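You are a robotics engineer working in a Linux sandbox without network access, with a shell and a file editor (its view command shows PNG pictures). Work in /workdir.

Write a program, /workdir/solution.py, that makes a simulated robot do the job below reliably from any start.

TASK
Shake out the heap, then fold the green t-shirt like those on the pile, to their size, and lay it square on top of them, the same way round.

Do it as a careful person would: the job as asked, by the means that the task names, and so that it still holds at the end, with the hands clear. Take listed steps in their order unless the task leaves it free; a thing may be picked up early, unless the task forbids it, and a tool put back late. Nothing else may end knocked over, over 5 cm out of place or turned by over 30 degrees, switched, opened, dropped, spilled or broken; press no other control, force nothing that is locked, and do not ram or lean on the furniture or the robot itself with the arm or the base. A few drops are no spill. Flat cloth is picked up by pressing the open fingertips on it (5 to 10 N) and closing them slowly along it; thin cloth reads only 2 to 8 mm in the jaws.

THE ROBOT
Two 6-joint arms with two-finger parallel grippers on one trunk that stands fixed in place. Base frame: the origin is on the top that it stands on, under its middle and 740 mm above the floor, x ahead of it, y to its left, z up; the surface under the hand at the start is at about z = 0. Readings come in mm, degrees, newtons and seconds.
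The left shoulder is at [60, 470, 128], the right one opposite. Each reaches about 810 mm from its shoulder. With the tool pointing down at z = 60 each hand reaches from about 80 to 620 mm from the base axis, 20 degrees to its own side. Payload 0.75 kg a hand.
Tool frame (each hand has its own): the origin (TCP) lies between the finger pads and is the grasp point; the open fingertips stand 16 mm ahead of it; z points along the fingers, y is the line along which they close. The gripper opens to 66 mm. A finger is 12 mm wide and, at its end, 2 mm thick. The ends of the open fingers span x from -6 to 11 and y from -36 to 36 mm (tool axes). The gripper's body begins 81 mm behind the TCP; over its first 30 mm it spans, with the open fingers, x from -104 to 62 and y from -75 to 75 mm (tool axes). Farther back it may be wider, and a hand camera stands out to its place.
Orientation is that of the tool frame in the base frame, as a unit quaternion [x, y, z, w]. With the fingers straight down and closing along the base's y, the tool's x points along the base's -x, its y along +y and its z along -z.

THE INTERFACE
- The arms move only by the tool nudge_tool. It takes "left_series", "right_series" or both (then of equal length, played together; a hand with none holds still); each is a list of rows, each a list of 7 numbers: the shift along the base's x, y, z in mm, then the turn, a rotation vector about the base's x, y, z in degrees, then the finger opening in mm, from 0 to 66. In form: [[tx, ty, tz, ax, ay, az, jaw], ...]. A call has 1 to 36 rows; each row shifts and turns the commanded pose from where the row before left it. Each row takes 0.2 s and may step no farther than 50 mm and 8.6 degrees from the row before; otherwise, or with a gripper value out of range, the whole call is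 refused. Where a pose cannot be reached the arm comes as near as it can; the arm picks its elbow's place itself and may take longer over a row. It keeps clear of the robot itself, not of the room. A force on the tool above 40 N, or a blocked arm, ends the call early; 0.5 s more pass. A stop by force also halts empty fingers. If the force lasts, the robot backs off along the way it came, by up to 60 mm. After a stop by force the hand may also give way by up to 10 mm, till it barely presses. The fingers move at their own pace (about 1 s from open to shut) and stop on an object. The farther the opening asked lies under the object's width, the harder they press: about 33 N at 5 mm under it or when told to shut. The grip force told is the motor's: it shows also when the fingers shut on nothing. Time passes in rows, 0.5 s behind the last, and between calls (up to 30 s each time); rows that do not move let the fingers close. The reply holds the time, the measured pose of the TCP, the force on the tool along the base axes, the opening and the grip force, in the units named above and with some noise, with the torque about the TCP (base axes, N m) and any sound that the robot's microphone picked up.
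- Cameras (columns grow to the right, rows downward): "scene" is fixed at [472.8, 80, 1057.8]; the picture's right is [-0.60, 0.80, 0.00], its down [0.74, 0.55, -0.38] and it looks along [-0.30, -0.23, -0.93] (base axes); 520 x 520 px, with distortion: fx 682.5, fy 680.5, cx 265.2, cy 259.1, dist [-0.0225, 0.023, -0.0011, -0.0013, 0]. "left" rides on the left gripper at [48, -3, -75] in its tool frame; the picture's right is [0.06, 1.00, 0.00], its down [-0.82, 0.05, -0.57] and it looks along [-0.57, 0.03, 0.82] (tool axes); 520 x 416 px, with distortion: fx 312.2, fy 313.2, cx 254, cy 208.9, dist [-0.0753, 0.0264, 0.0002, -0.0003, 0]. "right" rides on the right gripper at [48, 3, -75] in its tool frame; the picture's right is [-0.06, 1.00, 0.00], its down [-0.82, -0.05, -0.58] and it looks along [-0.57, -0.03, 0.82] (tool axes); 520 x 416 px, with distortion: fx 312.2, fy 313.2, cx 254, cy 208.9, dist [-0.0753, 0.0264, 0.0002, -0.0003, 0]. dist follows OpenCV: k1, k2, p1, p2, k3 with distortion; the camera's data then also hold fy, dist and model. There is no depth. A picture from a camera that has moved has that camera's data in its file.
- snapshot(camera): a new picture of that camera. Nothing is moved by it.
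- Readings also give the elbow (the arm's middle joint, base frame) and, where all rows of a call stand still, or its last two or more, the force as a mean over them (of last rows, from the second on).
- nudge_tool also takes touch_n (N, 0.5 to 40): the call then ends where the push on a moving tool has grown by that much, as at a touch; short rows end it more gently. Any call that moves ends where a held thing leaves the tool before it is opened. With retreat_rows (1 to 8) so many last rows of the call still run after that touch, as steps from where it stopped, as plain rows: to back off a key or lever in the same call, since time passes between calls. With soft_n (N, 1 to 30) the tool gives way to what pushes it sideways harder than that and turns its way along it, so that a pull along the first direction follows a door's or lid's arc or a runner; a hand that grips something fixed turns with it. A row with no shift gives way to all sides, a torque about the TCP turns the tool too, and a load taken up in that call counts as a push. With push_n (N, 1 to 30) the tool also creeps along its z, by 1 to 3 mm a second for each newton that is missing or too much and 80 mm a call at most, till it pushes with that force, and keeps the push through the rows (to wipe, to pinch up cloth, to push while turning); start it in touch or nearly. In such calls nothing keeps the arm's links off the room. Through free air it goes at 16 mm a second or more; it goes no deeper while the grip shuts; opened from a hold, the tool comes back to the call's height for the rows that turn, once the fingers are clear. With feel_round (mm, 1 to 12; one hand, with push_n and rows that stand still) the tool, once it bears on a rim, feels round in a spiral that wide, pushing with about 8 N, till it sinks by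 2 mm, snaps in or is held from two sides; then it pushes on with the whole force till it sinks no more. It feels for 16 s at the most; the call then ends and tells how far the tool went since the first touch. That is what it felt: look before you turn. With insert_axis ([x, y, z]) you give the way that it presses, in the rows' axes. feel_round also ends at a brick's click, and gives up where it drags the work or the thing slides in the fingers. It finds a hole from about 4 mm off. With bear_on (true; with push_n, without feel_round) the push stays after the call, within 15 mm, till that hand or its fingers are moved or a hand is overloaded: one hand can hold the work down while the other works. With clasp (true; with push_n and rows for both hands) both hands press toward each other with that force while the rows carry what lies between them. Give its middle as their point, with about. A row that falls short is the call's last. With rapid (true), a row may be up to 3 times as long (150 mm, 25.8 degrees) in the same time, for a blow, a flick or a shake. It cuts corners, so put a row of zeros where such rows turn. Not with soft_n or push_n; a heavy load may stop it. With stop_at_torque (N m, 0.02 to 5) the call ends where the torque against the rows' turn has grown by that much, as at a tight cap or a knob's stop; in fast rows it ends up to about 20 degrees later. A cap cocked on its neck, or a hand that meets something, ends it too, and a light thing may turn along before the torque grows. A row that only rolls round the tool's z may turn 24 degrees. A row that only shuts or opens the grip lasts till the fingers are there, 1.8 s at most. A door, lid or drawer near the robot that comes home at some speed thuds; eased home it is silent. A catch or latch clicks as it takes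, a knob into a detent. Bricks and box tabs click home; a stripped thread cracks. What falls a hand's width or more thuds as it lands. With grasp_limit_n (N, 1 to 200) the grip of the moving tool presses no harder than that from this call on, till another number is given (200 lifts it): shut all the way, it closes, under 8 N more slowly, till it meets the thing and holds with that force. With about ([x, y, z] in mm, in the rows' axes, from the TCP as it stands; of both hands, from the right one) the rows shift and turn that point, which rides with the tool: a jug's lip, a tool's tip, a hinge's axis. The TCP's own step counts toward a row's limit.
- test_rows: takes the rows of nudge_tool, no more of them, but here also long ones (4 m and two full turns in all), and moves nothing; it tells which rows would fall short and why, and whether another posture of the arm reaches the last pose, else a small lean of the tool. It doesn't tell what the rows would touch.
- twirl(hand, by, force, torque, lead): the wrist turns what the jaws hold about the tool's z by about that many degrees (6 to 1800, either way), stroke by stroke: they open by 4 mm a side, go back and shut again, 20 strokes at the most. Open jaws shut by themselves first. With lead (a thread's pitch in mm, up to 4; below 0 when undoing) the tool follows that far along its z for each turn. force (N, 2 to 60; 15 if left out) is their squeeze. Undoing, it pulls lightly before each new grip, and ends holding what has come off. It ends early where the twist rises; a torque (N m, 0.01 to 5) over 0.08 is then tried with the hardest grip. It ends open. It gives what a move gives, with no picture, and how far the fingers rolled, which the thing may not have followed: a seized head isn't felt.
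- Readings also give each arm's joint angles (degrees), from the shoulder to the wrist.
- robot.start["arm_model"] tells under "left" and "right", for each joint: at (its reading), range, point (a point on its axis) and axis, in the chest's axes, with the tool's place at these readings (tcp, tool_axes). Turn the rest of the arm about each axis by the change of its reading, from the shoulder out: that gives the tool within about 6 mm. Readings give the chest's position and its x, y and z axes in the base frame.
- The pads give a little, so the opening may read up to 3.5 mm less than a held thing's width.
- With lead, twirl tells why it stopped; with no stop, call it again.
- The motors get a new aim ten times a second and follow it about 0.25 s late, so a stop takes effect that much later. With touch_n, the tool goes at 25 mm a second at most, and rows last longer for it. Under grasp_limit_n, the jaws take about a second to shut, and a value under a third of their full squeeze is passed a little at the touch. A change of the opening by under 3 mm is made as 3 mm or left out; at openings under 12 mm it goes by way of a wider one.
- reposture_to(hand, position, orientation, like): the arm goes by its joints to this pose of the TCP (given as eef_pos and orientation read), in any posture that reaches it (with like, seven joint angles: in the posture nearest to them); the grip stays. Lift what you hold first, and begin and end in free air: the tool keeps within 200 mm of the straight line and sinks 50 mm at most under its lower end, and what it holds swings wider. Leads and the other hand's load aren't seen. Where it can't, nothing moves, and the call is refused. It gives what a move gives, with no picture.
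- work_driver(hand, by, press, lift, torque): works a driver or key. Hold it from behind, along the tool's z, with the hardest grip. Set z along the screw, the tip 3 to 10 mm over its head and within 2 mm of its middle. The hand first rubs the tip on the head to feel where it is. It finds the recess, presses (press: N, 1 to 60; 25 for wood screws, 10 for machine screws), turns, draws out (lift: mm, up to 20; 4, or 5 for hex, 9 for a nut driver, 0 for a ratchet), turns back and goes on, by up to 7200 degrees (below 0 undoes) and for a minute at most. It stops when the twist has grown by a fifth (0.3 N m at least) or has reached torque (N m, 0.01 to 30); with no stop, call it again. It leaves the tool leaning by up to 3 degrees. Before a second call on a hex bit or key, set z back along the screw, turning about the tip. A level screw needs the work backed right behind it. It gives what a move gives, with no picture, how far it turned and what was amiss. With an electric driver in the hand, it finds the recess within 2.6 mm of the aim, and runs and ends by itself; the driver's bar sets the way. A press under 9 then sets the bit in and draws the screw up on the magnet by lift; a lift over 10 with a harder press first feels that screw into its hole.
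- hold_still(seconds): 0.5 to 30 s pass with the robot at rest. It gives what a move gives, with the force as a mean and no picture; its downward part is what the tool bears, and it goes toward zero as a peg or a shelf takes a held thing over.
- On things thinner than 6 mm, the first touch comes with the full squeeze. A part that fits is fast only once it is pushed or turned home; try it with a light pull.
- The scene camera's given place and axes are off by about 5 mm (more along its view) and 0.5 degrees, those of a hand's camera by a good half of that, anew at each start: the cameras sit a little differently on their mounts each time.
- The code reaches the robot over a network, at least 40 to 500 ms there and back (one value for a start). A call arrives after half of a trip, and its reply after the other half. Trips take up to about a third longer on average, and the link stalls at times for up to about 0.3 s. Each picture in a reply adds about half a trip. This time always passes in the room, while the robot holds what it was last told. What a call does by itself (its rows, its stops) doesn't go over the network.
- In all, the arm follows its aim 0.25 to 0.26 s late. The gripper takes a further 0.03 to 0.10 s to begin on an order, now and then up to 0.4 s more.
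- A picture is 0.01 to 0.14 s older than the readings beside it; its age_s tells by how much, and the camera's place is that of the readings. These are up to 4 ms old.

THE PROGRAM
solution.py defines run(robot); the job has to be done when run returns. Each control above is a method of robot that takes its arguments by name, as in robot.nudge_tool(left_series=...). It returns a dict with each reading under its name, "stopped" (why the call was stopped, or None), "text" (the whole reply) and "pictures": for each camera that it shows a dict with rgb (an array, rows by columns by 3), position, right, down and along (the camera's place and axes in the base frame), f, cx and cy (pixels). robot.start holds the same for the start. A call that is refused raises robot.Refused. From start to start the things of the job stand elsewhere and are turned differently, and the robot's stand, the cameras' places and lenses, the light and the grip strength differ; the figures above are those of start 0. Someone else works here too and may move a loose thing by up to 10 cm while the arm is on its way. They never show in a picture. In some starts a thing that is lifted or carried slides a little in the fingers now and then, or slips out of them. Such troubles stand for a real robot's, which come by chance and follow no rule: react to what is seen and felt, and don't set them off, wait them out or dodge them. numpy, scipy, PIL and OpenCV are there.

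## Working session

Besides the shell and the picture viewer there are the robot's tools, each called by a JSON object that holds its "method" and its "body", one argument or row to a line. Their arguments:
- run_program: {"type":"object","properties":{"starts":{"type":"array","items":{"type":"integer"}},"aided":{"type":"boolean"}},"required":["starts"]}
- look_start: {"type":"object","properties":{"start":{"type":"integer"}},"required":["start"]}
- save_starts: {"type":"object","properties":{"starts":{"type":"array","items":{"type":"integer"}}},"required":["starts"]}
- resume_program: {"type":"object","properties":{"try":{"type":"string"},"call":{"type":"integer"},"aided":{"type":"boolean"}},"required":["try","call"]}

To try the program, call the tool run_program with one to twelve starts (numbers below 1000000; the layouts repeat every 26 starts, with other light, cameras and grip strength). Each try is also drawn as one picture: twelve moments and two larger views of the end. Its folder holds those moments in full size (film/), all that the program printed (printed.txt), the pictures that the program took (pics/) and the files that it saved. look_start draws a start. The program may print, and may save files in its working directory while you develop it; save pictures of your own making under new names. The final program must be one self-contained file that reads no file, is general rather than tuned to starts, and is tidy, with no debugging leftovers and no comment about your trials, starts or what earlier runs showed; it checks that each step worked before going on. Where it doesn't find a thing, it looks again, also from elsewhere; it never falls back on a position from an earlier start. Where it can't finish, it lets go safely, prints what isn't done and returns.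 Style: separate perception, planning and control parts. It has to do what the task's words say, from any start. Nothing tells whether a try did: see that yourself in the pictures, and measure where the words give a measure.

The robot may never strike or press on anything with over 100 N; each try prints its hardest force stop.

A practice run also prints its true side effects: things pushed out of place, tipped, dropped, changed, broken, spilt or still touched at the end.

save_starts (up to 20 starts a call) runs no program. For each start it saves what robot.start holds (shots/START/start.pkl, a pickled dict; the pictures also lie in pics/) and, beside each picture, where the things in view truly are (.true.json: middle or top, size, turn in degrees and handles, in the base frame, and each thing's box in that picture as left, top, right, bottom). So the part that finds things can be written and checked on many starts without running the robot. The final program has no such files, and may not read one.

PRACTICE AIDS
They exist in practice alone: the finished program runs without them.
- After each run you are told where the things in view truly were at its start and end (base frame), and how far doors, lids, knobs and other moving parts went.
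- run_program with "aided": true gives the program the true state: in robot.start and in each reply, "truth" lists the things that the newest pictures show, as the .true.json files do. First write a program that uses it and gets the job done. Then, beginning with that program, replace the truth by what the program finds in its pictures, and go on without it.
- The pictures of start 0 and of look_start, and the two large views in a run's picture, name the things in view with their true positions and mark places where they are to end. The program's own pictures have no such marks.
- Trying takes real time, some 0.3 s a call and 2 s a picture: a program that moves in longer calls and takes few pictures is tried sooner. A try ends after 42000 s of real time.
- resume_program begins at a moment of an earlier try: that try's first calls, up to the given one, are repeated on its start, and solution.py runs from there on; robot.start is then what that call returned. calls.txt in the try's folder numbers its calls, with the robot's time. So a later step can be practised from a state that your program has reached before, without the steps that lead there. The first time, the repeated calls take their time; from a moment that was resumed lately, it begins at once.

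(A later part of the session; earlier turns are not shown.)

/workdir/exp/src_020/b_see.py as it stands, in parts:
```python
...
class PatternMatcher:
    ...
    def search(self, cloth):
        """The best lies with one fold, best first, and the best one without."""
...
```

```bash
cd /workdir; cat src/d_move.py; sed -n '/^class Fit/,$p' src/b_see.py; sed -n '/^class Hold/,/^def /p' src/c_*.py
```

```text
# ----------------------------------------------------------------------------- control

OPEN, EMPTY, RELEASE = 66.0, 1.0, 12.0  # openings: the widest, the most that empty fingers read, what frees the cloth
PRESS, FULL_GRIP = 7.0, 200             # newtons: on the cloth for a pinch; the grip limit that is none
MOST_ROWS, LONGEST_ROW, MOST_LAG = 36, (49.8, 8.55), 36
SHORTFALL = r"(left|right) hand out of reach\D*(\d+).*?short by ([\d.]+)(?: mm and ([\d.]+))?"


class Hands:
    """Moves the hands and keeps track of what they were last told."""

    def __init__(self, robot, planner):
        self.robot, self.planner, self.reading = robot, planner, robot.start
        self.aim = {hand: self.pose(hand) for hand in HANDS}
        self.jaw = {hand: OPEN for hand in HANDS}

    def pose(self, hand):
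        axes = Rotation.from_quat([self.reading[hand + "_orientation"]]).as_matrix()
        return poses_of(self.reading[hand + "_eef_pos"] + TIP * axes[:, :, 2], axes)[0]

    def holds(self, hand):
        return self.jaw[hand] == 0 and self.reading[hand + "_grip_width"] > EMPTY

    def strain(self):
        """By how much the hands are nearer together than they were told to be."""
        return norm(np.subtract(*self.aim.values())[:3]) - norm(np.subtract(*map(self.pose, HANDS))[:3])

    def camera(self, name):
        return Camera(self.robot.snapshot(camera=name)["pictures"][name], name in HANDS)

    def rows(self, hand, poses):
        poses = np.vstack([self.aim[hand], poses])
        axes = axes_of(poses)
        turns = Rotation.from_matrix(axes[1:] @ np.swapaxes(axes[:-1], 1, 2)).as_rotvec(degrees=True)
        shifts = np.diff(poses[:, :3] - TIP * axes[:, :, 2], axis=0)
        return np.c_[shifts, turns, np.full(len(shifts), self.jaw[hand])]

    def send(self, poses, **options):
        """Sends one row for each pose; returns the rows that fell short as (hand, row, mm, degrees)."""
        series = {hand + "_series": self.rows(hand, way).tolist() for hand, way in poses.items()}
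        try:
            self.reading = self.robot.nudge_tool(**series, **options)
        except self.robot.Refused as refusal:
            raise Setback(refusal) from refusal
        if self.reading["stopped"]:
            self.aim.update({hand: self.pose(hand) for hand in poses})
            raise Setback(self.reading["stopped"])
        return [(hand, int(row), float(gap), float(angle or 0))
                for hand, row, gap, angle in re.findall(SHORTFALL, self.reading["text"])]

    def play(self, poses, **options):
        """Goes through the poses. A hand that falls short of one goes on from there, and catches up by degrees."""
        while any(map(len, poses.values())):
            steps = np.vstack([self.rows(hand, way) for hand, way in poses.items()])[:, :6].reshape(-1, 2, 3)
            if (norm(steps) > LONGEST_ROW).any() and "rapid" not in options:
                poses = {hand: halved(self.aim[hand], way) for hand, way in poses.items()}
            shortfalls = self.send({hand: way[:MOST_ROWS] for hand, way in poses.items()}, **options)
            done = min((row for _, row, _, _ in shortfalls), default=MOST_ROWS)
            self.aim.update({hand: way[:done][-1] for hand, way in poses.items()})
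            poses = {hand: way[done:] for hand, way in poses.items()}
            for hand, _, gap, _ in shortfalls:
                miss = self.pose(hand) - self.aim[hand]
                miss = np.r_[gap * unit(miss[:3]), wrap(miss[3:])]
                made_up = np.arange(1, len(poses[hand]) + 1) / max(norm(miss[:3]) / 3, norm(miss[3:]) / 0.6, 1)
                self.aim[hand] = self.aim[hand] + miss
                poses[hand] = poses[hand] + miss * np.maximum(1 - made_up, 0)[:, None]
            if any(gap > 40 or angle > 30 for _, _, gap, angle in shortfalls):
                raise Setback("a pose was out of reach")

    def move(self, waypoints, step=44.0, **options):
        """Goes through the waypoints together, by this many mm a row at most."""
        ways = {hand: np.vstack([self.aim[hand], way]) for hand, way in waypoints.items()}
        lengths = []
        for way in ways.values():
            way[:, 3] = np.unwrap(way[:, 3], period=360)
            axes = Rotation.from_matrix(axes_of(way))
            turns = np.degrees((axes[1:] * axes[:-1].inv()).magnitude())
            lengths += [norm(np.diff(way[:, :3], axis=0)) / step, turns / 7.5]
        clock = np.r_[0, np.cumsum(np.max(lengths, axis=0) + 1e-6)]
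        ticks = np.linspace(0, clock[-1], int(clock[-1]) + 2)[1:]
        self.play({hand: np.transpose([np.interp(ticks, clock, column) for column in way.T])
                   for hand, way in ways.items()}, **options)

    def settle(self, goals):
        """Makes up for what the soft joints leave the fingertips short of their goals."""
        errors = {hand: goal[:2] - self.pose(hand)[:2] for hand, goal in goals.items()}
        if max(map(norm, errors.values())) > 3:
            self.move({hand: shifted(self.aim[hand], np.clip(error, -12, 12)) for hand, error in errors.items()})

    def unwind(self, hand):
        """Takes a hand to its resting place by its joints, if its arm is not in the posture that is planned with."""
        rest = self.planner.rest(hand)
        joints = np.insert(self.planner.arms[hand].solve([self.pose(hand), rest])[0], 2, 0, axis=1)
        joints[:, ::2] *= -SIDE[hand]  # the left arm reads as the mirror image of the right one
        planned, resting = joints
        if abs(planned - self.reading[hand + "_joint angles"]).max() > 90:
            self.get_clear([hand])
            axes = axes_of(rest)[0]
            position, orientation = rest[:3] - TIP * axes[:, 2], Rotation.from_matrix(axes).as_quat()
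            self.reading = self.robot.reposture_to(hand=hand, position=position.tolist(),
                                                   orientation=orientation.tolist(), like=resting.tolist())
            self.aim[hand] = self.pose(hand) if self.reading["stopped"] else rest

    def travel(self, goals):
        """Takes the hands to these poses through free air."""
        for hand in goals:
            self.unwind(hand)
        goals = {h: goal for h, goal in goals.items() if norm(goal[:3] - self.aim[h][:3]) > 1
                 or norm(wrap(goal[3:] - self.aim[h][3:])) > 1}
        self.jaw.update({hand: OPEN for hand in goals if not self.holds(hand)})
        for route in self.planner.routes(self.aim, goals):
            self.move(route)

    def rest(self, **others):
        """Takes the hands out of the scene camera's view, but for those that are given another pose."""
        self.travel({hand: others.get(hand, self.planner.rest(hand)) for hand in HANDS})
        for hand in set(HANDS) - set(others):
            astray = self.aim[hand] - self.pose(hand)
            if norm(astray[:3]) > 18 or norm(wrap(astray[3:])) > 5:
                self.aim[hand] = shifted(self.pose(hand), (0, 0, 7))

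    def work_jaws(self, jaws, rows=1, **options):
        self.jaw.update(jaws)
        self.play({hand: np.tile(self.aim[hand], (rows, 1)) for hand in jaws}, **options)

    def press(self, jaws):
        """Lets the open fingertips sink until they bear on the cloth."""
        for _ in range(4):
            before = {hand: self.pose(hand)[2] for hand in jaws}
            self.work_jaws(jaws, rows=2, push_n=PRESS)
            if all(self.reading[h + "_ft_force"][2] > PRESS or before[h] - self.pose(h)[2] < 1 for h in jaws):
                return

    def touch(self, poses, jaws):
        """Sets the open fingertips down at these poses and presses them on."""
        goals = {hand: shifted(pose, (0, 0, 3) - 7 * axes_of(pose)[0, :, 2]) for hand, pose in poses.items()}
        self.jaw.update(jaws)
        self.move({hand: [shifted(goal, (0, 0, 25)), goal] for hand, goal in goals.items()}, step=14)
        self.settle(goals)
        self.press(jaws)

    def ease(self, hands):
        """Takes note of how far pressing has moved the fingertips."""
        for hand in hands:
            pointing = axes_of(self.aim[hand])[0, :, 2]
            self.aim[hand] = shifted(self.aim[hand], pointing * ((self.pose(hand) - self.aim[hand])[:3] @ pointing))

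    def pinch(self, poses, holds):
        """Shuts the fingertips on the cloth, and again a little farther on where they caught too little."""
        waiting = {hand: holds[hand].thicker for hand in poses}
        for attempt in range(4):
            jaws = {hand: holds[hand].jaw for hand in waiting}
            if attempt:
                self.work_jaws(jaws)
            self.touch({h: shifted(poses[h], 6 * attempt * way * holds[h].inward) for h, way in waiting.items()}, jaws)
            self.work_jaws(dict.fromkeys(waiting, 0), push_n=PRESS)
            self.ease(waiting)
            waiting = {hand: way if self.holds(hand) else 1 for hand, way in waiting.items() if not self.holds(hand)
                       or attempt < 2 and self.reading[hand + "_grip_width"] < holds[hand].thinnest}
            if not waiting:
                return
        raise Setback("the fingers did not get the cloth")

    def loosen(self, hand, force):
        """Eases a grip to this force for a moment."""
        try:
            self.work_jaws({hand: 0}, rows=4, grasp_limit_n=force)
        finally:
            self.work_jaws({hand: 0}, grasp_limit_n=FULL_GRIP)

    def check_grips(self, hands):
        if not all(map(self.holds, hands)):
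            raise Setback("the cloth slipped out of the fingers")

    def carry(self, waypoints, step=30.0):
        self.check_grips(waypoints)
        self.move(waypoints, step)
        self.check_grips(waypoints)

    def steer(self, goals):
        """Carries the cloth to these poses, making up for what the soft joints leave the hands short."""
        for _ in range(3):
            lags = {hand: np.clip(self.aim[hand][:3] - self.pose(hand)[:3], -MOST_LAG, MOST_LAG) for hand in goals}
            self.carry({hand: shifted(goal, lags[hand]) for hand, goal in goals.items()})
            if all(norm(goal[:3] - self.pose(hand)[:3]) < 5 for hand, goal in goals.items()):
                return

    def shake(self, times):
        stroke = np.array([-1, -1, 0, 0] * times)[:, None] * (0, 0, SHAKE_DEPTH, 0, 0, 0)
        self.play({hand: self.aim[hand] + stroke for hand in filter(self.holds, HANDS)}, rapid=True)

    def let_go(self, retreats):
        self.work_jaws({hand: self.reading[hand + "_grip_width"] + RELEASE for hand in retreats})
        self.move(retreats, step=20)

    def get_clear(self, hands=HANDS):
        """Sets down whatever is still held, opens the fingers and raises them off the cloth."""
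        for hand in filter(self.holds, hands):
            low = np.tile(self.aim[hand], (12, 1))
            low[:, 2] = np.linspace(low[0, 2], min(low[0, 2], 40), len(low))
            slack = self.planner.slack(hand, low)[0]
            with suppress(Setback):
                self.move({hand: low[np.logical_and.accumulate(slack >= min(slack[0], 0))]})
        for hand in hands:
            if self.jaw[hand] == 0:
                with suppress(Setback):
                    self.work_jaws({hand: 30})
            if self.aim[hand][2] < APPROACH:
                homeward = unit(self.planner.arms[hand].shoulder[:2] - self.aim[hand][:2])
                raised = [shifted(self.aim[hand], at(back * homeward, APPROACH - self.aim[hand][2]))
                          for back in (0, 25, -25, 50, -50)]
                with suppress(Setback):
                    self.move({hand: max(raised, key=lambda pose: min(self.planner.slack(hand, pose)[0][0], 20))})

class Fit:
    """How a folded shirt lies on the pile, from two pictures taken from one place: with it, and of the bare pile.

    Its flaw is the worst of its measures, as a share of what is allowed for that. Pleats hide some of the print.
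    """

    TOLERANCE, MOST_POKING, MOST_SKEW, MOST_PLEATED = 25, 15.5, 10, 0.13
    MOST_STAR_SHIFT, MOST_COLLAR_SHIFT = 32, 20

    def __init__(self, top, box, bare):
        self.outline = box.local(top.outline)
        self.shift, self.flaw = np.zeros(2), np.inf
        own = Box(top.outline, box.angle)
        if top.star is None or area(top.print) < 2500 or area(top.mask) < 0.76 * own.size.prod():
            return
        sides = np.hstack([self.outline, -self.outline]).T
        jutting = np.maximum(sides.max(1).reshape(2, 2) - box.size / 2, 0)
        poking = sides.max(1) - np.percentile(sides, 90, axis=1)
        skew = abs(wrap(heading(top.star - MAP_POINTS[top.print].mean(0)) - box.angle))
        star_shift = norm(box.local(top.star) - (own.size[0] / 2 - COLLAR_AHEAD, PRINT_ASIDE))
        pleated = 1 - area(top.print) / area(bare.print)
        neck = np.mean(top.collar(box.angle) or [top.star], axis=0)
        collar_shift = max(abs(box.across @ (neck - middle)) for middle in (box.origin, own.origin))
        if skew < 2 * self.MOST_SKEW:
            self.shift = 0.3 * (jutting[0] - jutting[1])
        self.flaw = max(jutting.max() / self.TOLERANCE, abs(own.size - box.size).max() / self.TOLERANCE,
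                        poking.max() / self.MOST_POKING, skew / self.MOST_SKEW, pleated / self.MOST_PLEATED,
                        star_shift / self.MOST_STAR_SHIFT, collar_shift / self.MOST_COLLAR_SHIFT)


def local_offset(camera, view, focus, expected):
    """Where the view has the cloth's edges near the focus less where a hand camera has them, and how many agree."""
    rays = camera.cloth_edge_rays()
    rays = rays[rays[:, 2] < -0.5 * norm(rays)]
    points = (camera.position + rays * ((view.height - camera.position[2]) / rays[:, 2:]))[:, :2] + expected
    points = points[sample(grow(view.seen, -4), points) > 0.5]
    distance = norm(points - focus)
    if np.count_nonzero(distance < 90) < 8:
        return expected, 0.0
    weight = np.exp(-((distance - distance.min()) / max(32, 1.2 * distance.min())) ** 2)
    weight /= weight.sum()
    shifts = np.array(list(itertools.product(np.arange(-39, 40, 1.5), repeat=2)))
    errors = abs(sample(view.edge_distance(), points + shifts[:, None]).reshape(len(shifts), -1))
    best = np.argmin(np.log1p((errors / 2.5) ** 2) @ weight + (norm(shifts) / 26) ** 2)
    return expected + shifts[best], (errors[best] < 5) @ weight


def register(camera, tip, view, focus):
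    """Corrects a hand camera's pose so that the cloth's edges in its picture match the view.

    Returns where the fingertips are on the map less where they are read, and the share of the
    edges near the focus that agree.
    """
    rays = camera.cloth_edge_rays()
    rays = rays[rays[:, 2] < -0.45 * norm(rays)]
    distance, seen = view.edge_distance(), grow(view.seen, -8)

    def pose(change):
        turn = Rotation.from_rotvec(change[3:], degrees=True).as_matrix()
        return tip + change[:3] + turn @ (camera.position - tip), turn

    def ground(change, rays):
        position, turn = pose(change)
        turned = rays @ turn.T
        return (position + turned * ((view.height - position[2]) / turned[:, 2:]))[:, :2]

    points = ground(np.zeros(6), rays)
    scope = max(170.0, camera.position[2])
    usable = (norm(points - focus) < scope) & (sample(seen, points) > 0.5)
    rays, points = rays[usable], points[usable]
    if len(rays) < 12:
        return None, 0.0
    weight = np.exp(-norm(points - focus) / (0.4 * scope)) + 0.05
    weight *= 60 / weight.sum()
    spread = np.array([14, 14, 5, 3.5, 3.5, 3.5])

    def misfit(change):
        error = sample(distance, ground(change, rays)) / 2.5
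        return np.r_[np.sign(error) * np.sqrt(weight * np.log1p(error ** 2)), change / spread]

    shifts = np.array(list(itertools.product(range(-36, 37, 4), repeat=2)), float)
    errors = sample(distance, points + shifts[:, None]).reshape(len(shifts), -1)
    coarse = np.minimum(abs(errors), 14) @ weight + 0.04 * norm(shifts) ** 2
    starts = [np.zeros(6), np.r_[shifts[np.argmin(coarse)], 0, 0, 0, 0]]
    best = min((least_squares(misfit, s + 0.01, x_scale=spread, diff_step=None, max_nfev=40) for s in starts),
               key=lambda result: result.cost).x
    agreement = (abs(sample(distance, ground(best, rays))) < 6) @ weight / weight.sum()
    camera.position, turn = pose(best)
    camera.axes = camera.axes @ turn.T
    return best[:3], agreement

class Hold:
    """A pinch and the way that the fingertips are to go with it."""

    track: np.ndarray       # from the pinch to where the cloth is let go
    ridge: float            # the best heading for the pinched ridge
    inward: np.ndarray      # where to try again if the fingers shut on nothing
    jaw: float = 30.0
    turn: object = 0.0      # of the cloth about the vertical, at each point of the track
    lean: object = 0.0      # the level part of the direction that the fingers should point in
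    splay: object = 0.0     # how far the ridge's far end is tipped up, at each point of the track
    stiffness: float = 1.0  # how much it harms to twist the cloth against the fingers
    sways: tuple = ()       # (index, shift): the hand must be able to move so from that point of the track
    price: float = 0.0      # what speaks against this hold
    thinnest: float = 0.0   # a narrower grip has missed some of the layers
    thicker: int = 1        # whether more layers are to be had inward, or outward (-1)
    sweep: object = 0.0     # how the opened fingers go on, to brush the released edge down
    peek: object = 0.0      # how far beside the pinch the hand hovers, to see an edge of the cloth


@dataclass
class Way:
    """How one hand goes along a hold."""

    cost: float
    pinch: int              # the attitude that it pinches in
    poses: np.ndarray
    balls: np.ndarray       # that enclose the arm in each pose


def cheapest_attitudes(costs):
```

```bash
cd /workdir; cat tools/show.py tools/all.py; ls; ls runs 2>/dev/null | tail -15; ls tries 2>/dev/null | tail -15
```

```text
"""show.py run start from to [which] : montage of the program's pictures between two calls -> view/a.png"""
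import sys,cv2,numpy as np
from tri2 import pics
from geo import sheet
d=f'/workdir/runs/{sys.argv[1]}_start{sys.argv[2]}'; a,b=int(sys.argv[3]),int(sys.argv[4]); w=sys.argv[5] if len(sys.argv)>5 else ''
size=int(sys.argv[6]) if len(sys.argv)>6 else 300
ims=[]
for i,f in pics(d):
    if a<=i<=b and w in f.split('/')[-1]:
        im=cv2.imread(f); im=np.vstack([im,np.zeros((520-len(im),520,3),np.uint8)]); im=cv2.resize(im,(size,size),interpolation=cv2.INTER_AREA); cv2.putText(im,f'{i} {f.split("_")[-1][0]}',(3,16),0,.55,(0,0,255),2); ims.append(im)
cv2.imwrite('/workdir/view/a.png',sheet(ims,1800//size)); print(len(ims))
"""all.py run: measures and draws every packet of a batch -> view/b.png"""
from fin import *
from geo import sheet
ims=[]
for id,s,strip,b0,box,t,c in finals(sys.argv[1]):
    F=G['Fit'](t,box,b0); L=F.outline; S=np.hstack([L,-L]); own=G['Box'](t.outline,box.angle); size=own.size
    col=t.collar(box.angle) if t.star is not None else None
    cs=[round(box.across@(np.mean(col,0)-m)) for m in (box.origin,own.origin)] if col else None
    print(id,'L%d'%(s%26),'over',np.round(S.max(0)-np.tile(box.size/2,2)).astype(int)[[0,2,1,3]],'size',np.round(size-box.size).astype(int),'poke %.0f'%(S.max(0)-np.percentile(S,90,axis=0)).max(),'skew %.0f'%G['wrap'](G['heading'](t.star-G['MAP_POINTS'][t.print].mean(0))-box.angle),'fill %.2f'%(G['area'](t.mask)/size.prod()),'pleat %.2f'%(1-G['area'](t.print)/G['area'](b0.print)),'star',np.round(box.local(t.star)-(own.size[0]/2-82,4)),'collar',cs,'flaw %.2f'%F.flaw,'box',box.size.round())
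    ims.append(draw(c,box,b0.outline,'%s %.2f'%(id,F.flaw)))
cv2.imwrite('/workdir/view/b.png',sheet(ims,7))
exp
pics
runs
shots
solution.py
src
start0
tools
view
042_start425342
042_start451265
042_start459911
043_start505893
043_start512049
043_start517130
043_start532260
043_start541198
043_start550075
043_start551053
043_start573327
043_start575946
043_start576167
043_start583011
043_start586244
```

```bash
cd /workdir; cat runs/043_start586244/printed.txt; sed -n 120,165p runs/043_start586244/calls.txt | cut -c1-260
```

```text
Starting over: the shirt does not lie neatly on the pile
Not done: the shirt was not found
120 219.7 s nudge_tool
121 220.5 s nudge_tool
122 221.5 s nudge_tool
123 223.6 s nudge_tool
124 228.1 s nudge_tool
125 228.2 s snapshot
126 234.1 s nudge_tool
127 234.2 s snapshot
128 240.1 s nudge_tool
129 240.2 s snapshot
130 247.5 s nudge_tool
131 248.5 s nudge_tool
132 249.7 s nudge_tool
133 250.5 s nudge_tool
134 251.5 s nudge_tool
135 253.1 s nudge_tool
136 254.3 s nudge_tool
137 255.8 s nudge_tool
138 256.6 s nudge_tool
139 257.7 s nudge_tool
140 263.3 s nudge_tool
141 264.5 s nudge_tool
142 265.9 s nudge_tool
143 266.7 s nudge_tool
144 267.7 s nudge_tool
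145 268.9 s nudge_tool
146 270.1 s nudge_tool
147 271.5 s nudge_tool
148 272.4 s nudge_tool
149 273.4 s nudge_tool
150 279.0 s nudge_tool
151 281.0 s nudge_tool
152 282.2 s nudge_tool
153 286.3 s nudge_tool
154 286.4 s snapshot
155 290.5 s nudge_tool
156 290.6 s snapshot
157 294.8 s nudge_tool
158 294.8 s snapshot
159 300.2 s nudge_tool
160 300.3 s snapshot
161 305.7 s nudge_tool
162 305.8 s snapshot
163 310.8 s nudge_tool
164 310.9 s snapshot
165 313.4 s nudge_tool
```

```bash
cd /workdir; cat runs/043_start541198/printed.txt; wc -l runs/043_start541198/calls.txt; for d in runs/043_*; do echo $d $(wc -l < $d/calls.txt) $(tail -1 $d/calls.txt | cut -c1-40) ; cat $d/printed.txt | head -12; done; cd tools; export OMP_NUM_THREADS=1; python3 all.py 043
```

```text
Starting over: the shirt does not lie neatly on the pile
Starting over: the fingers caught a layer too many
Starting over: the pile was not found
Starting over: the pile was not found
Starting over: the fingers caught a layer too many
Starting over: the shirt does not lie neatly on the pile
Starting over: the shirt does not lie neatly on the pile
1394 runs/043_start541198/calls.txt
runs/043_start505893 221 221 454.7 s nudge_tool
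runs/043_start512049 103 103 209.4 s nudge_tool
runs/043_start517130 130 130 264.7 s nudge_tool
runs/043_start532260 119 119 238.8 s nudge_tool
runs/043_start541198 1394 1394 3345.3 s nudge_tool
Starting over: the shirt does not lie neatly on the pile
Starting over: the fingers caught a layer too many
Starting over: the pile was not found
Starting over: the pile was not found
Starting over: the fingers caught a layer too many
Starting over: the shirt does not lie neatly on the pile
Starting over: the shirt does not lie neatly on the pile
runs/043_start550075 645 645 1440.8 s nudge_tool
Starting over: the shirt does not lie neatly on the pile
Starting over: the fingers caught a layer too many
runs/043_start551053 121 121 225.4 s nudge_tool
runs/043_start573327 285 285 643.6 s nudge_tool
Starting over: the shirt does not lie neatly on the pile
runs/043_start575946 139 139 265.8 s nudge_tool
runs/043_start576167 253 253 562.0 s nudge_tool
Starting over: the shirt does not lie neatly on the pile
runs/043_start583011 130 130 244.4 s nudge_tool
runs/043_start586244 176 176 336.6 s nudge_tool
Starting over: the shirt does not lie neatly on the pile
Not done: the shirt was not found
505893/1 L11 over [9 8 7 5] size [17 11] poke 12 skew -0 fill 0.86 pleat -0.06 star [  8. -14.] collar [-4, -7] flaw 0.80 box [222. 184.]
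512049/1 L5 over [ 5  3 23 -4] size [ 8 19] poke 13 skew 3 fill 0.84 pleat -0.02 star [ 0. -7.] collar [5, -9] flaw 0.91 box [220. 181.]
517130/1 L16 over [ 5  5 16  6] size [ 6 22] poke 14 skew 4 fill 0.86 pleat 0.02 star [ 2. 10.] collar [13, 10] flaw 0.89 box [222. 182.]
532260/1 L14 over [-8  4  8  8] size [-4 16] poke 10 skew 5 fill 0.90 pleat -0.00 star [-1.  1.] collar [1, 1] flaw 0.65 box [220. 182.]
541198/1 L8 over [ 6 12  9  3] size [16  7] poke 15 skew -5 fill 0.89 pleat -0.05 star [  0. -28.] collar [-21, -27] flaw 1.34 box [218. 180.]
541198/2 L8 over [10 -3 23 16] size [ 9 34] poke 14 skew 1 fill 0.88 pleat 0.07 star [ 9. 19.] collar [28, 26] flaw 1.42 box [219. 180.]
541198/3 L8 over [-8 18 23 16] size [10 35] poke 17 skew -8 fill 0.86 pleat 0.03 star [-11.  -0.] collar [-1, -4] flaw 1.38 box [221. 181.]
541198/4 L8 over [-8 17  2  8] size [7 8] poke 9 skew -3 fill 0.91 pleat 0.01 star [-11. -20.] collar [1, 7] flaw 0.72 box [221. 180.]
550075/1 L19 over [10  2 25  2] size [11 26] poke 18 skew -6 fill 0.83 pleat -0.02 star [  4. -16.] collar None flaw 1.35 box [221. 182.]
550075/2 L19 over [16  4  0 20] size [18 20] poke 10 skew -2 fill 0.90 pleat -0.02 star [ 10. -14.] collar [-4, 6] flaw 0.80 box [222. 180.]
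551053/1 L9 over [-6 -2 10 -6] size [-8  3] poke 8 skew -0 fill 0.89 pleat 0.03 star [3. 5.] collar [11, 5] flaw 0.56 box [217. 178.]
573327/1 L1 over [20 -3 13 10] size [16 24] poke 17 skew -3 fill 0.86 pleat 0.00 star [ 19. -12.] collar [-5, -6] flaw 1.13 box [227. 193.]
573327/2 L1 over [ 0 12 16 -3] size [6 8] poke 15 skew 1 fill 0.88 pleat 0.05 star [ -2. -11.] collar [12, 10] flaw 0.95 box [226. 193.]
575946/1 L20 over [-7 12  8 16] size [ 5 23] poke 11 skew -0 fill 0.85 pleat 0.09 star [-21.   6.] collar [2, 4] flaw 0.92 box [215. 178.]
576167/1 L7 over [12 -3 14 17] size [ 7 30] poke 12 skew -5 fill 0.87 pleat 0.07 star [17.  1.] collar [-1, -1] flaw 1.19 box [220. 183.]
576167/2 L7 over [ 4  3  8 13] size [ 5 13] poke 13 skew -7 fill 0.88 pleat 0.00 star [15. -4.] collar [9, 9] flaw 0.86 box [220. 183.]
583011/1 L13 over [-3 12  4 12] size [ 8 16] poke 11 skew 1 fill 0.83 pleat 0.11 star [-7. 15.] collar [-4, -1] flaw 0.88 box [215. 176.]
586244/1 L22 over [ 3  1 11  0] size [0 4] poke 15 skew 8 fill 0.88 pleat 0.01 star [-2. -1.] collar [10, 9] flaw 0.99 box [219. 181.]
```

```bash
cd /workdir; cat src/dev.py; cat tools/make.py; ls runs/041_* | head -20; ls runs/043_start586244
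```

```text
# ============================ development only
import time as _time, json as _json, traceback as _tb
_log=open('log.txt','w'); _t0=_time.time(); _S={'n':0,'truth':[]}
def log(*a): print(*a,file=_log,flush=True)
def _I(v): return np.round(np.array(v,float)).astype(int).tolist()
class _Robot:
    def __init__(s,r): s.r=r; s.start=r.start; s.Refused=r.Refused; s.keep(r.start)
    def keep(s,l):
        for t in l.get('truth') or []:
            k=t['name']+('top' if t['name'].startswith('folded') and t['centre'][2]>30 else ''); _S[k]=t
        return l
    def nudge_tool(s,**k):
        l=s.keep(s.r.nudge_tool(**k)); _S['n']+=1
        for ln in l['text'].split('\n'):
            if not any(k in ln.split(':')[0] for k in('clock','eef','orient','ft_','grip_w','finger_f','joint angles','joints allow','elbow','chest','mean force','so far')): log('     !',ln[:200])
        return l
    def reposture_to(s,**k):
        log('REPOSTURE',k['hand']); _S['n']+=1; l=s.r.reposture_to(**k); log('   ',l[k['hand']+'_joint angles'],l['stopped']); return l
    def snapshot(s,**k):
        _S['n']+=1; return s.keep(s.r.snapshot(**k))
def _tee():
    t=_S.get('green t-shirt')
    if t:
        K=np.array(t['corners'])[:,:2]
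        log('     tee own',_I(t['own_corners']),'neck',_I(t['neck']),'open',t['lies_open'],'top',t['top_z'],'corners',_I(K),'sides',_I(norm(K-np.roll(K,1,0))))
def _pile():
    t=_S.get('folded green t-shirttop')
    return (_I(t['centre'][:2]),wrap(t['yaw']+90)) if t else None
def _wrap(cls,name,after=None,before=None):
    f=getattr(cls,name) if cls else globals()[name]
    def g(*a,**k):
        if before: before(*a,**k)
        t=_time.process_time()
        try: r=f(*a,**k)
        except (Setback,GiveUp) as e:
            if not getattr(e,'told',0): log('SETBACK in',name,':',e); e.told=1
            raise
        _S['cpu']=_time.process_time()-t
        if after: after(r,*a,**k)
        return r
    if cls: setattr(cls,name,g)
    else: globals()[name]=g
def _show(tag):
    def f(r,s,*a,**k):
        l=s.reading; o='%s #%d t%.1f w%.0f'%(tag,_S['n'],l['clock'],_time.time()-_t0)
        for h in (a[0] if a and isinstance(a[0],dict) else HANDS): o+=' | %s %s c%s F%s w%.1f'%(h[0],_I(s.pose(h)[:3]),_I(np.r_[s.aim[h][:3],wrap(s.aim[h][3:])]),_I(l[h+'_ft_force']),l[h+'_grip_width'])+('/%.0f'%l[h+'_finger_force'] if tag=='  shut' else '')
        log(o.replace(', ',','))
    return f
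for _n in('let_go','carry','shake','settle','press'): _wrap(Hands,_n,_show(_n))
_wrap(Hands,'work_jaws',lambda r,s,j,**k: _show('  shut')(r,s,j) if min(j.values())==0 else None)
_wrap(Hands,'play'); _wrap(Hands,'travel'); _wrap(Job,'take'); _wrap(Eyes,'offset'); _wrap(Eyes,'from_above')
_wrap(None,'register',lambda r,c,tip,v,f,*a,**k: log('  register #%d'%_S['n'],_I(tip),None if r[0] is None else _I(r[0]),'agree %.2f cpu %.1f'%(r[1],_S['cpu'])))
_wrap(None,'local_offset',lambda r,c,v,f,e: log('  offset #%d'%_S['n'],_I(f),_I(r[0]),'exp',_I(e),'agree %.2f'%r[1],_I(_S['green t-shirt']['neck']) if 'green t-shirt' in _S else ''))
_wrap(Planner,'carry',lambda r,s,holds: log('  plan cost %.1f cpu %.1f'%(r[0],_S['cpu']),*[(h[0],_I(np.r_[w[2,:2],wrap(w[2,3:])]),_I(np.r_[w[-2,:2],wrap(w[-2,3:])])) for h,w in r[1].items()]))
_wrap(Options,'__init__',lambda r,s,p,h,hold: [log('    blocked',h,i,_I(s.poses[i,0,:3]),_I((FORBIDDEN-c.min())/100)) for i,c in enumerate(s.costs) if c.min()>=FORBIDDEN])
_wrap(Eyes,'find_shirt',lambda r,s,*a,**k: (log('LOOK #%d'%_S['n'],*(('centre',_I(r.centre),'area',_I(area(r.mask)),'print',_I(area(r.print)),'star',None if r.star is None else _I(r.star),'diag',_I(norm(np.subtract(*r.diagonal())))) if r else ('NONE',))),_tee()))
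_wrap(Eyes,'sight_pile',lambda r,*a: log('PILE #%d'%_S['n'],r and (_I(r.box.origin),round(r.box.angle,1),_I(r.box.size),'star',_I(r.box.local(r.top.star)),len(r.top.hidden)),'true',_pile()))
_wrap(Eyes,'find_pile',lambda r,*a: log('PILE close',_I(r.origin),round(r.angle,1),'true',_pile()))
def _top(r,s):
    b=s.sighting.box; L=b.local(r.outline); _S['k']=_S.get('k',0)+1
    log('TOP #%d'%_S['n'],'pile',_pile()); _tee(); log('     seen','over',_I(L.max(0)-b.size/2),_I(-L.min(0)-b.size/2),'fill %.2f'%(area(r.mask)/Box(r.outline,0).size.prod()),'star',None if r.star is None else _I(b.local(r.star)))
    A,B=np.meshgrid(np.arange(160,-160,-1.),np.arange(150,-150,-1.),indexing='ij'); c=copy.copy(_S['cam']); G=globals(); keep=G['MAP_POINTS']; G['MAP_POINTS']=b.world(np.dstack([A,B]))
    im=c.top_view(r.view.height)[0][...,::-1].copy(); G['MAP_POINTS']=keep
    cv2.polylines(im,[np.round((160,150)-b.local(s.sighting.top.outline))[:,::-1].astype(np.int32)],True,(0,0,255),1); cv2.imwrite('top_%d.png'%_S['k'],im)
_wrap(Eyes,'top_of_pile',_top)
_wrap(Hands,'camera',lambda r,*a:_S.update(cam=r))
_wrap(None,'cross_fold',lambda r,s,p: log('CROSS',_I(r[0].origin),round(r[0].angle,1),_I(r[1]),'box',_I(Box(s.outline,-90).size),'star',_I(r[0].local(s.star))))
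for _n in('drag_by_corner','hang_by_corners','check_pile','hang_by_sleeves','take_off_pile','recover','fold_first_side','fold_second_side','stack','push_pile'):
    _wrap(Job,_n,before=lambda *a,_n=_n,**k: _step(_n))
_LIMIT=10000
def _step(n):
    log('STEP',n); _S['step']=n; _S['watch']=n in('stack','push_pile')
    if n[:4] in('drag','hang','take','fold') and _time.time()-_t0>_LIMIT: raise GiveUp('dev time limit')
_wrap(Job,'folded_so_far',lambda r,*a: log('     WIDTHS',[_I(np.ptp([f.local(r[0].end(f,0,w))[0] for w in(1,-1)])) for f in [Frame(r[0].star+d*r[1].along,r[1].angle+90) for d in(-320,-230,-140,-60,20)]]))
_wrap(Eyes,'star_under',lambda r,s,h,p: log('     star',h,None if r is None else _I(r if not _pile() else Frame(*_pile()).local(r)),_I(s.hands.aim[h][3:])))
_wrap(None,'printed_things',lambda r,c,z: c.on_hand or not _pile() or [log('     star scene',_I(Frame(*_pile()).local(t.star)),_I(Box(t.outline,_pile()[1]).angle-_pile()[1]),len(t.hidden)) for t in r if t.star is not None and norm(t.star-_pile()[0])<80])
_wrap(Job,'trial_pull'); _wrap(Hands,'strain',lambda r,s: log('     strain %.0f'%r))
_wrap(Fit,'__init__',lambda r,s,t,b,_: log('     FIT',_I(s.shift),_I((np.hstack([s.outline,-s.outline]).max(0)-np.percentile(np.hstack([s.outline,-s.outline]),90,axis=0)).max()),True,s.flaw<=1,'print',area(t.print)))
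def _save(r,*a,**k):
    if r:
        import pickle,gzip; _S['look']='look_%03d'%_S['n']; _S['im']=im=r.view.rgb[...,::-1].copy(); im[~r.view.seen]//=2; cv2.imwrite(_S['look']+'.png',im)
        cv2.imwrite(_S['look']+'m.png',(r.view.green*100+r.view.seen*50).astype(np.uint8))
_wrap(Eyes,'find_shirt',_save)
def _mark(s,poses,holds):
    for h,o in holds.items(): cv2.circle(_S['im'],_I((o.track[0,:2]-MAP_CORNER)/CELL),3,(0,0,255) if h=='right' else (255,0,0),-1)
    cv2.imwrite(_S['look']+'g.png',_S['im'])
_wrap(Hands,'pinch',before=_mark)
for _n in [n for n in list(globals()) if n.startswith('plan_') and n!='plan_drag']:
    _wrap(None,_n,before=lambda *a,_n=_n,**k: log(_n.upper(),*[(_I(x.origin),round(x.angle,1),_I(getattr(x,'size',0))) if isinstance(x,Frame) else _I(x) for x in a if not isinstance(x,(Cloth,str,Hang,Hold,dict)) and not (isinstance(x,list) and isinstance(x[0],Hold))]))
def _hanging(r,s,w,*a,**k):
    if not _S.get('watch') or 'green t-shirt' not in _S: return
    s.robot.snapshot(camera='scene'); t=_S.get('green t-shirt')
    a,b=(s.pose(h)[:3] for h in HANDS); f=Frame((a+b)[:2]/2,heading(a-b)-90); L=lambda P:_I(np.c_[f.local(np.array(P)[:,:2]),np.array(P)[:,2:]])
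    log('     HANG',L(t['corners']),'own',L(t['own_corners']),'neck',L([t['neck']]))
_wrap(Hands,'carry',_hanging)
_DROP=None
def _drop(r,s,*a,**k):
    global _DROP
    if _DROP and _S.get('step')==_DROP[0] and min(s.aim[h][2] for h in _DROP[1:])>150:
        hs=_DROP[1:]; _DROP=None; log('DROP',hs); s.work_jaws(dict.fromkeys(hs,25),rows=3); s.work_jaws(dict.fromkeys(hs,0),rows=3)
_wrap(Hands,'carry',_drop)
_REJECT=0
def _rej(r,s,*a):
    global _REJECT
    if _REJECT: _REJECT-=1; s.flaw=9; log('DROP forced reject')
_wrap(Fit,'__init__',_rej)
_FORCE=0
_ends=Cloth.ends
def _e(s):
    global _FORCE
    r=_ends(s)
    if _FORCE: _FORCE-=1; return None
    return r
Cloth.ends=_e
def _resume(r):
    st=r.start=dict(r.start); log('RESUME',[k for k in st if 'left' not in k and 'right' not in k],list(st['pictures']))
    st['pictures']={h:r.snapshot(camera=h)['pictures'][h] for h in HANDS}
    st.setdefault('arm_model',{h:{'point':[0,[60,470*SIDE[h],0]]} for h in HANDS})
    job=Job(r); job.lifted=True
    def pile(x,y,a): job.planner.pile=Box(Frame((x,y),a).world([(110,91),(-110,91),(-110,-91),(110,-91)]),a)
    def offsets(l,r): job.eyes.offsets={'left':[np.array(l,float)],'right':[np.array(r,float)]}
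    G=globals(); G.update(job=job,pile=pile,offsets=offsets); log(_RESUME)
    try: exec(_RESUME,G)
    except Exception as e: log(_tb.format_exc()); print('CRASH',repr(e)[:150])
_run=run
def run(robot):
    if _RESUME: return _resume(_Robot(robot))
    if _HASH:
        p=robot.start['pictures']; v=_HASH[int(round(p['left']['f']*10+p['scene']['f']*10))%len(_HASH)]; log('VARIANT',v); exec(v,globals())
    if _KEYS:
        p=robot.start['pictures']; k=p['left']['f']*7+p['scene']['f']+3*p['scene']['position'][0]
        v=_KEYS[min(_KEYS,key=lambda q:abs(q-k))]; log('VARIANT',v); exec(v,globals())
    r=_Robot(robot)
    try: _run(r)
    except Exception as e: log(_tb.format_exc()); print('CRASH',repr(e)[:150])
    r.snapshot(camera='scene'); log('END #%d'%_S['n'],'pile',_pile()); _tee()
"""make.py final | make.py [start='python statements' ...] : builds solution.py (with logging unless final)"""
import sys,pickle,glob
src=''.join(open(f).read() for f in sorted(glob.glob('/workdir/src/?_*.py')))
if sys.argv[1:]!=['final']:
    K={}; R=None
    if sys.argv[1:2]==['resume']: R=sys.argv[2]; del sys.argv[1:]
    H=None
    if sys.argv[1:2]==['hash']: H=sys.argv[2:]; del sys.argv[1:]
    for a in sys.argv[1:]:
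        s,v=a.split('=',1); p=pickle.load(open(f'/workdir/shots/{s}/start.pkl','rb'))['pictures']
        K[round(float(p['left']['f']*7+p['scene']['f']+3*p['scene']['position'][0]),1)]=v
    assert len(K)==len(sys.argv)-1
    src+=''.join(open(f).read() for f in glob.glob('/workdir/src/exp.py'))+open('/workdir/src/dev.py').read()+f'_KEYS={K!r}; _RESUME={R!r}; _HASH={H!r}\n'; print([int(a.split('=')[0]) for a in sys.argv[1:]])
open('/workdir/solution.py','w').write(src)
runs/041_start402782:
calls.txt
film
film.png
pics
printed.txt
solution.py

runs/041_start422892:
calls.txt
film
film.png
pics
printed.txt
solution.py

runs/041_start425342:
calls.txt
film
film.png
calls.txt
film
film.png
pics
printed.txt
solution.py
```

```bash
cd /workdir; grep -n "def plan_drag" -A22 src/c_plan.py src/c_ways.py; grep -n "^DRAG_WAY\|^PILE_TOP\|^APPROACH\|PILE_TOP *=\|PILE_TOP,.*=" src/*.py; grep -n "def tip_grip" -A14 src/c_*.py;  grep -l take_off_pile runs/0[34]*/log* runs/0[34]*/printed.txt 2>/dev/null | head -40
```

```text
src/c_ways.py:118:def plan_drag(hand, grip, start, end):
src/c_ways.py-119-    """Lifts the shirt high by one point and lays it out in a line, so that its farthest corner lies at the start."""
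src/c_ways.py-120-    lay = np.array([at(end + share * (end - start), z) for share, z in DRAG_WAY])
src/c_ways.py-121-    shares = np.linspace(0, 1, 9)[:-1, None]
src/c_ways.py-122-    track = np.vstack([grip.track[0] + (lay[0] - grip.track[0]) * shares ** (2, 2, 1), lay])
src/c_ways.py-123-    return {hand: replace(grip, track=track, stiffness=0.5, sways=[(len(shares), (0, 0, -SHAKE_DEPTH))])}
src/c_ways.py-124-
src/c_ways.py-125-
src/c_ways.py-126-def plan_tuck(grips, outward):
src/c_ways.py-127-    """Raises a fold line until its flap hangs free, and lays it back where it was, with the flap under it."""
src/c_ways.py-128-    distance, height = np.transpose(TUCK_WAY)
src/c_ways.py-129-    holds = []
src/c_ways.py-130-    for grip in grips:
src/c_ways.py-131-        stretch = TUCK_STRETCH * np.minimum(np.arange(len(height)) / 3, 1)[:, None] * grip.inward
src/c_ways.py-132-        track = at(grip.track[0, :2] + distance[:, None] * outward - stretch, height)
src/c_ways.py-133-        holds.append(replace(grip, track=track, lean=trailing(len(track), 5, -LINE_LEAN * outward),
src/c_ways.py-134-                             sweep=at(LINE_SWEEP * outward, 3)))
src/c_ways.py-135-    return either_way(*holds)
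src/c_ways.py-136-
src/c_ways.py-137-
src/c_ways.py-138-def slid(pile, distance, turn):
src/c_ways.py-139-    """The pile's box after it has gone this far to its left, along an arc that turns it."""
src/c_ways.py-140-    return pile.moved(distance * direction(pile.angle + 90 + turn / 2), turn)
src/a_base.py:31:PILE_TOP = 50.0
src/c_plan.py:16:APPROACH, HOVER = 130, 45  # heights on the way down to a pinch
src/c_ways.py:37:DRAG_WAY = [(-1, 500), (-0.9, 430), (-0.7, 320), (-0.48, 200), (-0.26, 90), (-0.11, 35), (0, 15)]  # in lengths
src/c_ways.py:73:def tip_grip(shirt, tip, depth=20):
src/c_ways.py-74-    """A pinch just inside a corner, with its ridge pointing into the cloth."""
src/c_ways.py-75-    inward = shirt.inward(tip)
src/c_ways.py-76-    return Hold(at([tip + depth * inward], 0), heading(inward), inward, TIP_JAW)
src/c_ways.py-77-
src/c_ways.py-78-
src/c_ways.py-79-def line_grip(end, inward, deeper=0):
src/c_ways.py-80-    """A pinch through both faces of the shirt, just inside one end of a fold line."""
src/c_ways.py-81-    return Hold(at([end + (LINE_INSET + deeper) * inward], 0), heading(inward), inward, LINE_JAW + deeper,
src/c_ways.py-82-                stiffness=2, thinnest=2.3)
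src/c_ways.py-83-
src/c_ways.py-84-
src/c_ways.py-85-def led(grip, shift):
src/c_ways.py-86-    """The grip with a first move close above the table."""
src/c_ways.py-87-    return replace(grip, track=np.vstack([grip.track, grip.track + at(shift, 15)]))
runs/030_start10212/log.txt
runs/030_start1171/log.txt
runs/030_start3569/log.txt
runs/036_start118063/log.txt
runs/036_start138318/log.txt
runs/036_start139823/log.txt
runs/036_start140338/log.txt
runs/036_start145213/log.txt
runs/036_start151107/log.txt
runs/036_start168299/log.txt
runs/036_start189382/log.txt
runs/036_start192193/log.txt
runs/037_start202301/log.txt
runs/037_start251530/log.txt
runs/037_start267073/log.txt
runs/037_start280793/log.txt
runs/038_start304766/log.txt
runs/038_start331952/log.txt
runs/038_start340721/log.txt
runs/038_start348615/log.txt
runs/038_start356095/log.txt
runs/038_start384611/log.txt
```

```bash
cd /workdir; cat > tools/_c.py <<'E'
import glob,re
for f in sorted(glob.glob('/workdir/runs/03[5-9]*/log.txt')):
    L=open(f).read().split('\n')
    for i,l in enumerate(L):
        if l.startswith('STEP take_off_pile'):
            out=[]
            for m in L[i+1:i+60]:
                if m.startswith('STEP'): break
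                if m.startswith('LOOK'): out.append('NONE' if 'NONE' in m else 'ok'); break
                if m.startswith('  shut'):
                    g=re.search(r'\| (\w) \[(-?\d+),(-?\d+),(-?\d+)\] c\[(.*?)\] F(\S+) w(\S+)',m); out.append('%s z%s att%s w%s'%(g[1],g[4],g[5].split(',')[3:],g[7]))
                if m.startswith('SETBACK'): out.append(m[-30:])
            print(f.split('/')[3],' ; '.join(out).replace("'",''))
E
python3 tools/_c.py; grep -n "TIP_JAW\|LINE_JAW" src/c_ways.py | head -3; sed -n '/^def cheapest_attitudes/,/^class Planner/p' src/c_plan.py
```

```text
036_start118063 l z58 att[5, 0, 0] w2.3/7 ; ok
036_start118063 l z61 att[5, 0, -11] w7.3/12 ; ok
036_start118063 l z58 att[5, 0, 0] w4.4/34 ; ok
036_start138318 l z56 att[-8, 0, 0] w4.5/33 ; ok
036_start139823 r z57 att[9, 0, 11] w2.6/3 ; d pose is now the measured one
036_start139823 r z57 att[9, 0, 11] w3.0/5 ; ok
036_start139823 l z62 att[54, 0, -44] w2.0/13 ; ok
036_start140338 l z56 att[-147, 0, 0] w3.2/4 ; ok
036_start145213 l z57 att[-2, 0, 0] w1.9/6 ; ok
036_start151107 r z55 att[9, 0, 11] w3.1/32 ; ok
036_start168299 l z66 att[-130, 0, 44] w3.3/33 ; ok
036_start189382 l z56 att[-8, 0, 0] w4.0/10 ; ok
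036_start192193 l z65 att[-100, 0, 44] w4.7/33 ; ok
037_start202301 l z66 att[-97, 0, 33] w3.9/33 ; ok
037_start251530 l z54 att[-148, 0, 0] w2.7/6 ; ok
037_start267073 l z66 att[-100, 0, 44] w4.0/9 ; ok
037_start280793 l z66 att[-77, 0, 44] w3.2/14 ; ok
038_start304766 l z54 att[8, 0, 0] w1.9/27 ; ok
038_start304766 
038_start331952 l z58 att[-9, 0, 0] w4.0/5 ; ok
038_start331952 
038_start340721 l z61 att[12, 0, -11] w3.1/22 ; ok
038_start348615 l z63 att[-66, 0, 44] w3.8/31 ; ok
038_start356095 l z56 att[4, 0, 0] w3.1/33 ; ok
038_start384611 l z64 att[-106, 0, 33] w4.2/33 ; ok
9:SPREAD_SPAN, TIP_JAW = 442, 38  # between the pinches on the sleeves; the opening for a pinch at a corner
12:LINE_JAW, LINE_INSET = 40, 20   # the opening for a pinch, and how far inside the edge it is set
76:    return Hold(at([tip + depth * inward], 0), heading(inward), inward, TIP_JAW)
def cheapest_attitudes(costs):
    """The cheapest way through the grid of attitudes, one step at most from each stage to the next.

    Returns what the way from each first attitude costs, and the best of these ways.
    """
    totals, shape = [costs[-1]], ATTITUDES.shape[:3]
    for cost in costs[-2::-1]:
        total = totals[-1].reshape(shape)
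        for axis, price in enumerate(STEP_PRICES):
            index = np.arange(shape[axis])
            before, after = (total.take(index + k, axis, mode="clip" if axis else "wrap") for k in (-1, 1))
            total = np.minimum(total, np.minimum(before, after) + price)
        totals.append(total.ravel() + cost)
    steps = np.array(list(itertools.product((-1, 0, 1), repeat=3)))
    way = [np.argmin(totals[-1])]
    for total in totals[-2::-1]:
        near = np.ravel_multi_index((np.unravel_index(way[-1], shape) + steps).T, shape, mode=("wrap", "clip", "clip"))
        way.append(near[np.argmin(total[near] + abs(steps) @ STEP_PRICES)])
    return totals[-1], way


class Options:
    """All attitudes that one hand could have along a hold, and what they cost.

    The stages are the approach, the hover, the points of the track, the sweep and the retreat.
    """

    def __init__(self, planner, hand, hold):
        count = len(hold.track)
        home = planner.arms[hand].shoulder[:2]
        first, last = hold.track[0], hold.track[-1] + hold.sweep
        points = np.vstack([first + at(25 * unit(home - first[:2]), APPROACH), first + hold.peek + (0, 0, HOVER),
                            hold.track, last, last + at(15 * unit(home - last[:2]), 70)])
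        stage = np.r_[0, 0, np.arange(count), count - 1, count - 1]
        self.poses = np.concatenate(np.broadcast_arrays(points[:, None], ATTITUDES.reshape(-1, 3)), -1)
        yaw, roll, tilt = ATTITUDES.reshape(-1, 3).T
        self.poses[..., 3] += hold.ridge + np.broadcast_to(hold.turn, count)[stage, None]
        self.poses[..., 5] += np.cos(np.radians(yaw)) * np.broadcast_to(hold.splay, count)[stage, None]
        size = self.poses.shape[:2]
        slack, balls = planner.slack(hand, self.poses)
        self.balls = balls.reshape(*size, -1, 3)
        self.spin = planner.arms[hand].solve(self.poses)[0][:, 5].reshape(size)
        pointing = axes_of(self.poses)[:, :2, 2].reshape(*size, 2)
        lean = np.broadcast_to(hold.lean, (count, 2))[stage, None]
        self.costs = tightness(slack).reshape(size) + 30 / count * norm(pointing - lean) ** 2
        self.costs[2:-2][hold.track[:, 2] == first[2]] += FORBIDDEN * (roll != 0)
        self.costs[2] += (self.costs[1] + FORBIDDEN * (abs(tilt) > 45) + (tilt / 22) ** 2
                          + 14 * (hold.stiffness * np.sin(np.radians(yaw))) ** 2 + hold.price)
        for index, shift in hold.sways:
            self.costs[2 + index] += tightness(planner.slack(hand, shifted(self.poses[2 + index], shift))[0])
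        self.firmness = max(hold.stiffness - 1, 0) * stage[:, None] / stage.sum()

    def pinches(self):
        """The most promising attitudes at the pinch, and what the ways from them cost at least."""
        totals = cheapest_attitudes(self.costs[2:])[0]
        best = np.argsort(totals)[:80]
        return best, totals[best]

    def choose(self, pinch, other=None):
        """The best way from this attitude at the pinch that keeps clear of the other arm's way."""
        yaw, _, tilt = (ATTITUDES.reshape(-1, 3) - ATTITUDES.reshape(-1, 3)[pinch]).T
        costs = self.costs + self.firmness * ((wrap(yaw) / 15) ** 2 + (tilt / 20) ** 2)
        costs[2] += FORBIDDEN * (np.arange(len(yaw)) != pinch)
        for cost, balls, other_balls in zip(costs, self.balls, other.balls if other else ()):
            free = cost < FORBIDDEN
            cost[free] += tightness(gaps(balls[free], other_balls) - HAND_GAP)
        for _ in range(6):
            totals, way = cheapest_attitudes(np.delete(costs, 1, 0))
            chosen = np.arange(len(costs)), np.insert(way, 1, way[1])
            spin = self.spin[chosen]
            wraps = np.flatnonzero(abs(np.diff(spin)) > 180)
            if not len(wraps):
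                break
            costs += FORBIDDEN * (abs(self.spin) > abs(spin[wraps[0]:wraps[0] + 2]).min() - 4)
        return Way(totals.min() + FORBIDDEN * len(wraps), pinch, self.poses[chosen], self.balls[chosen])


class Planner:
```

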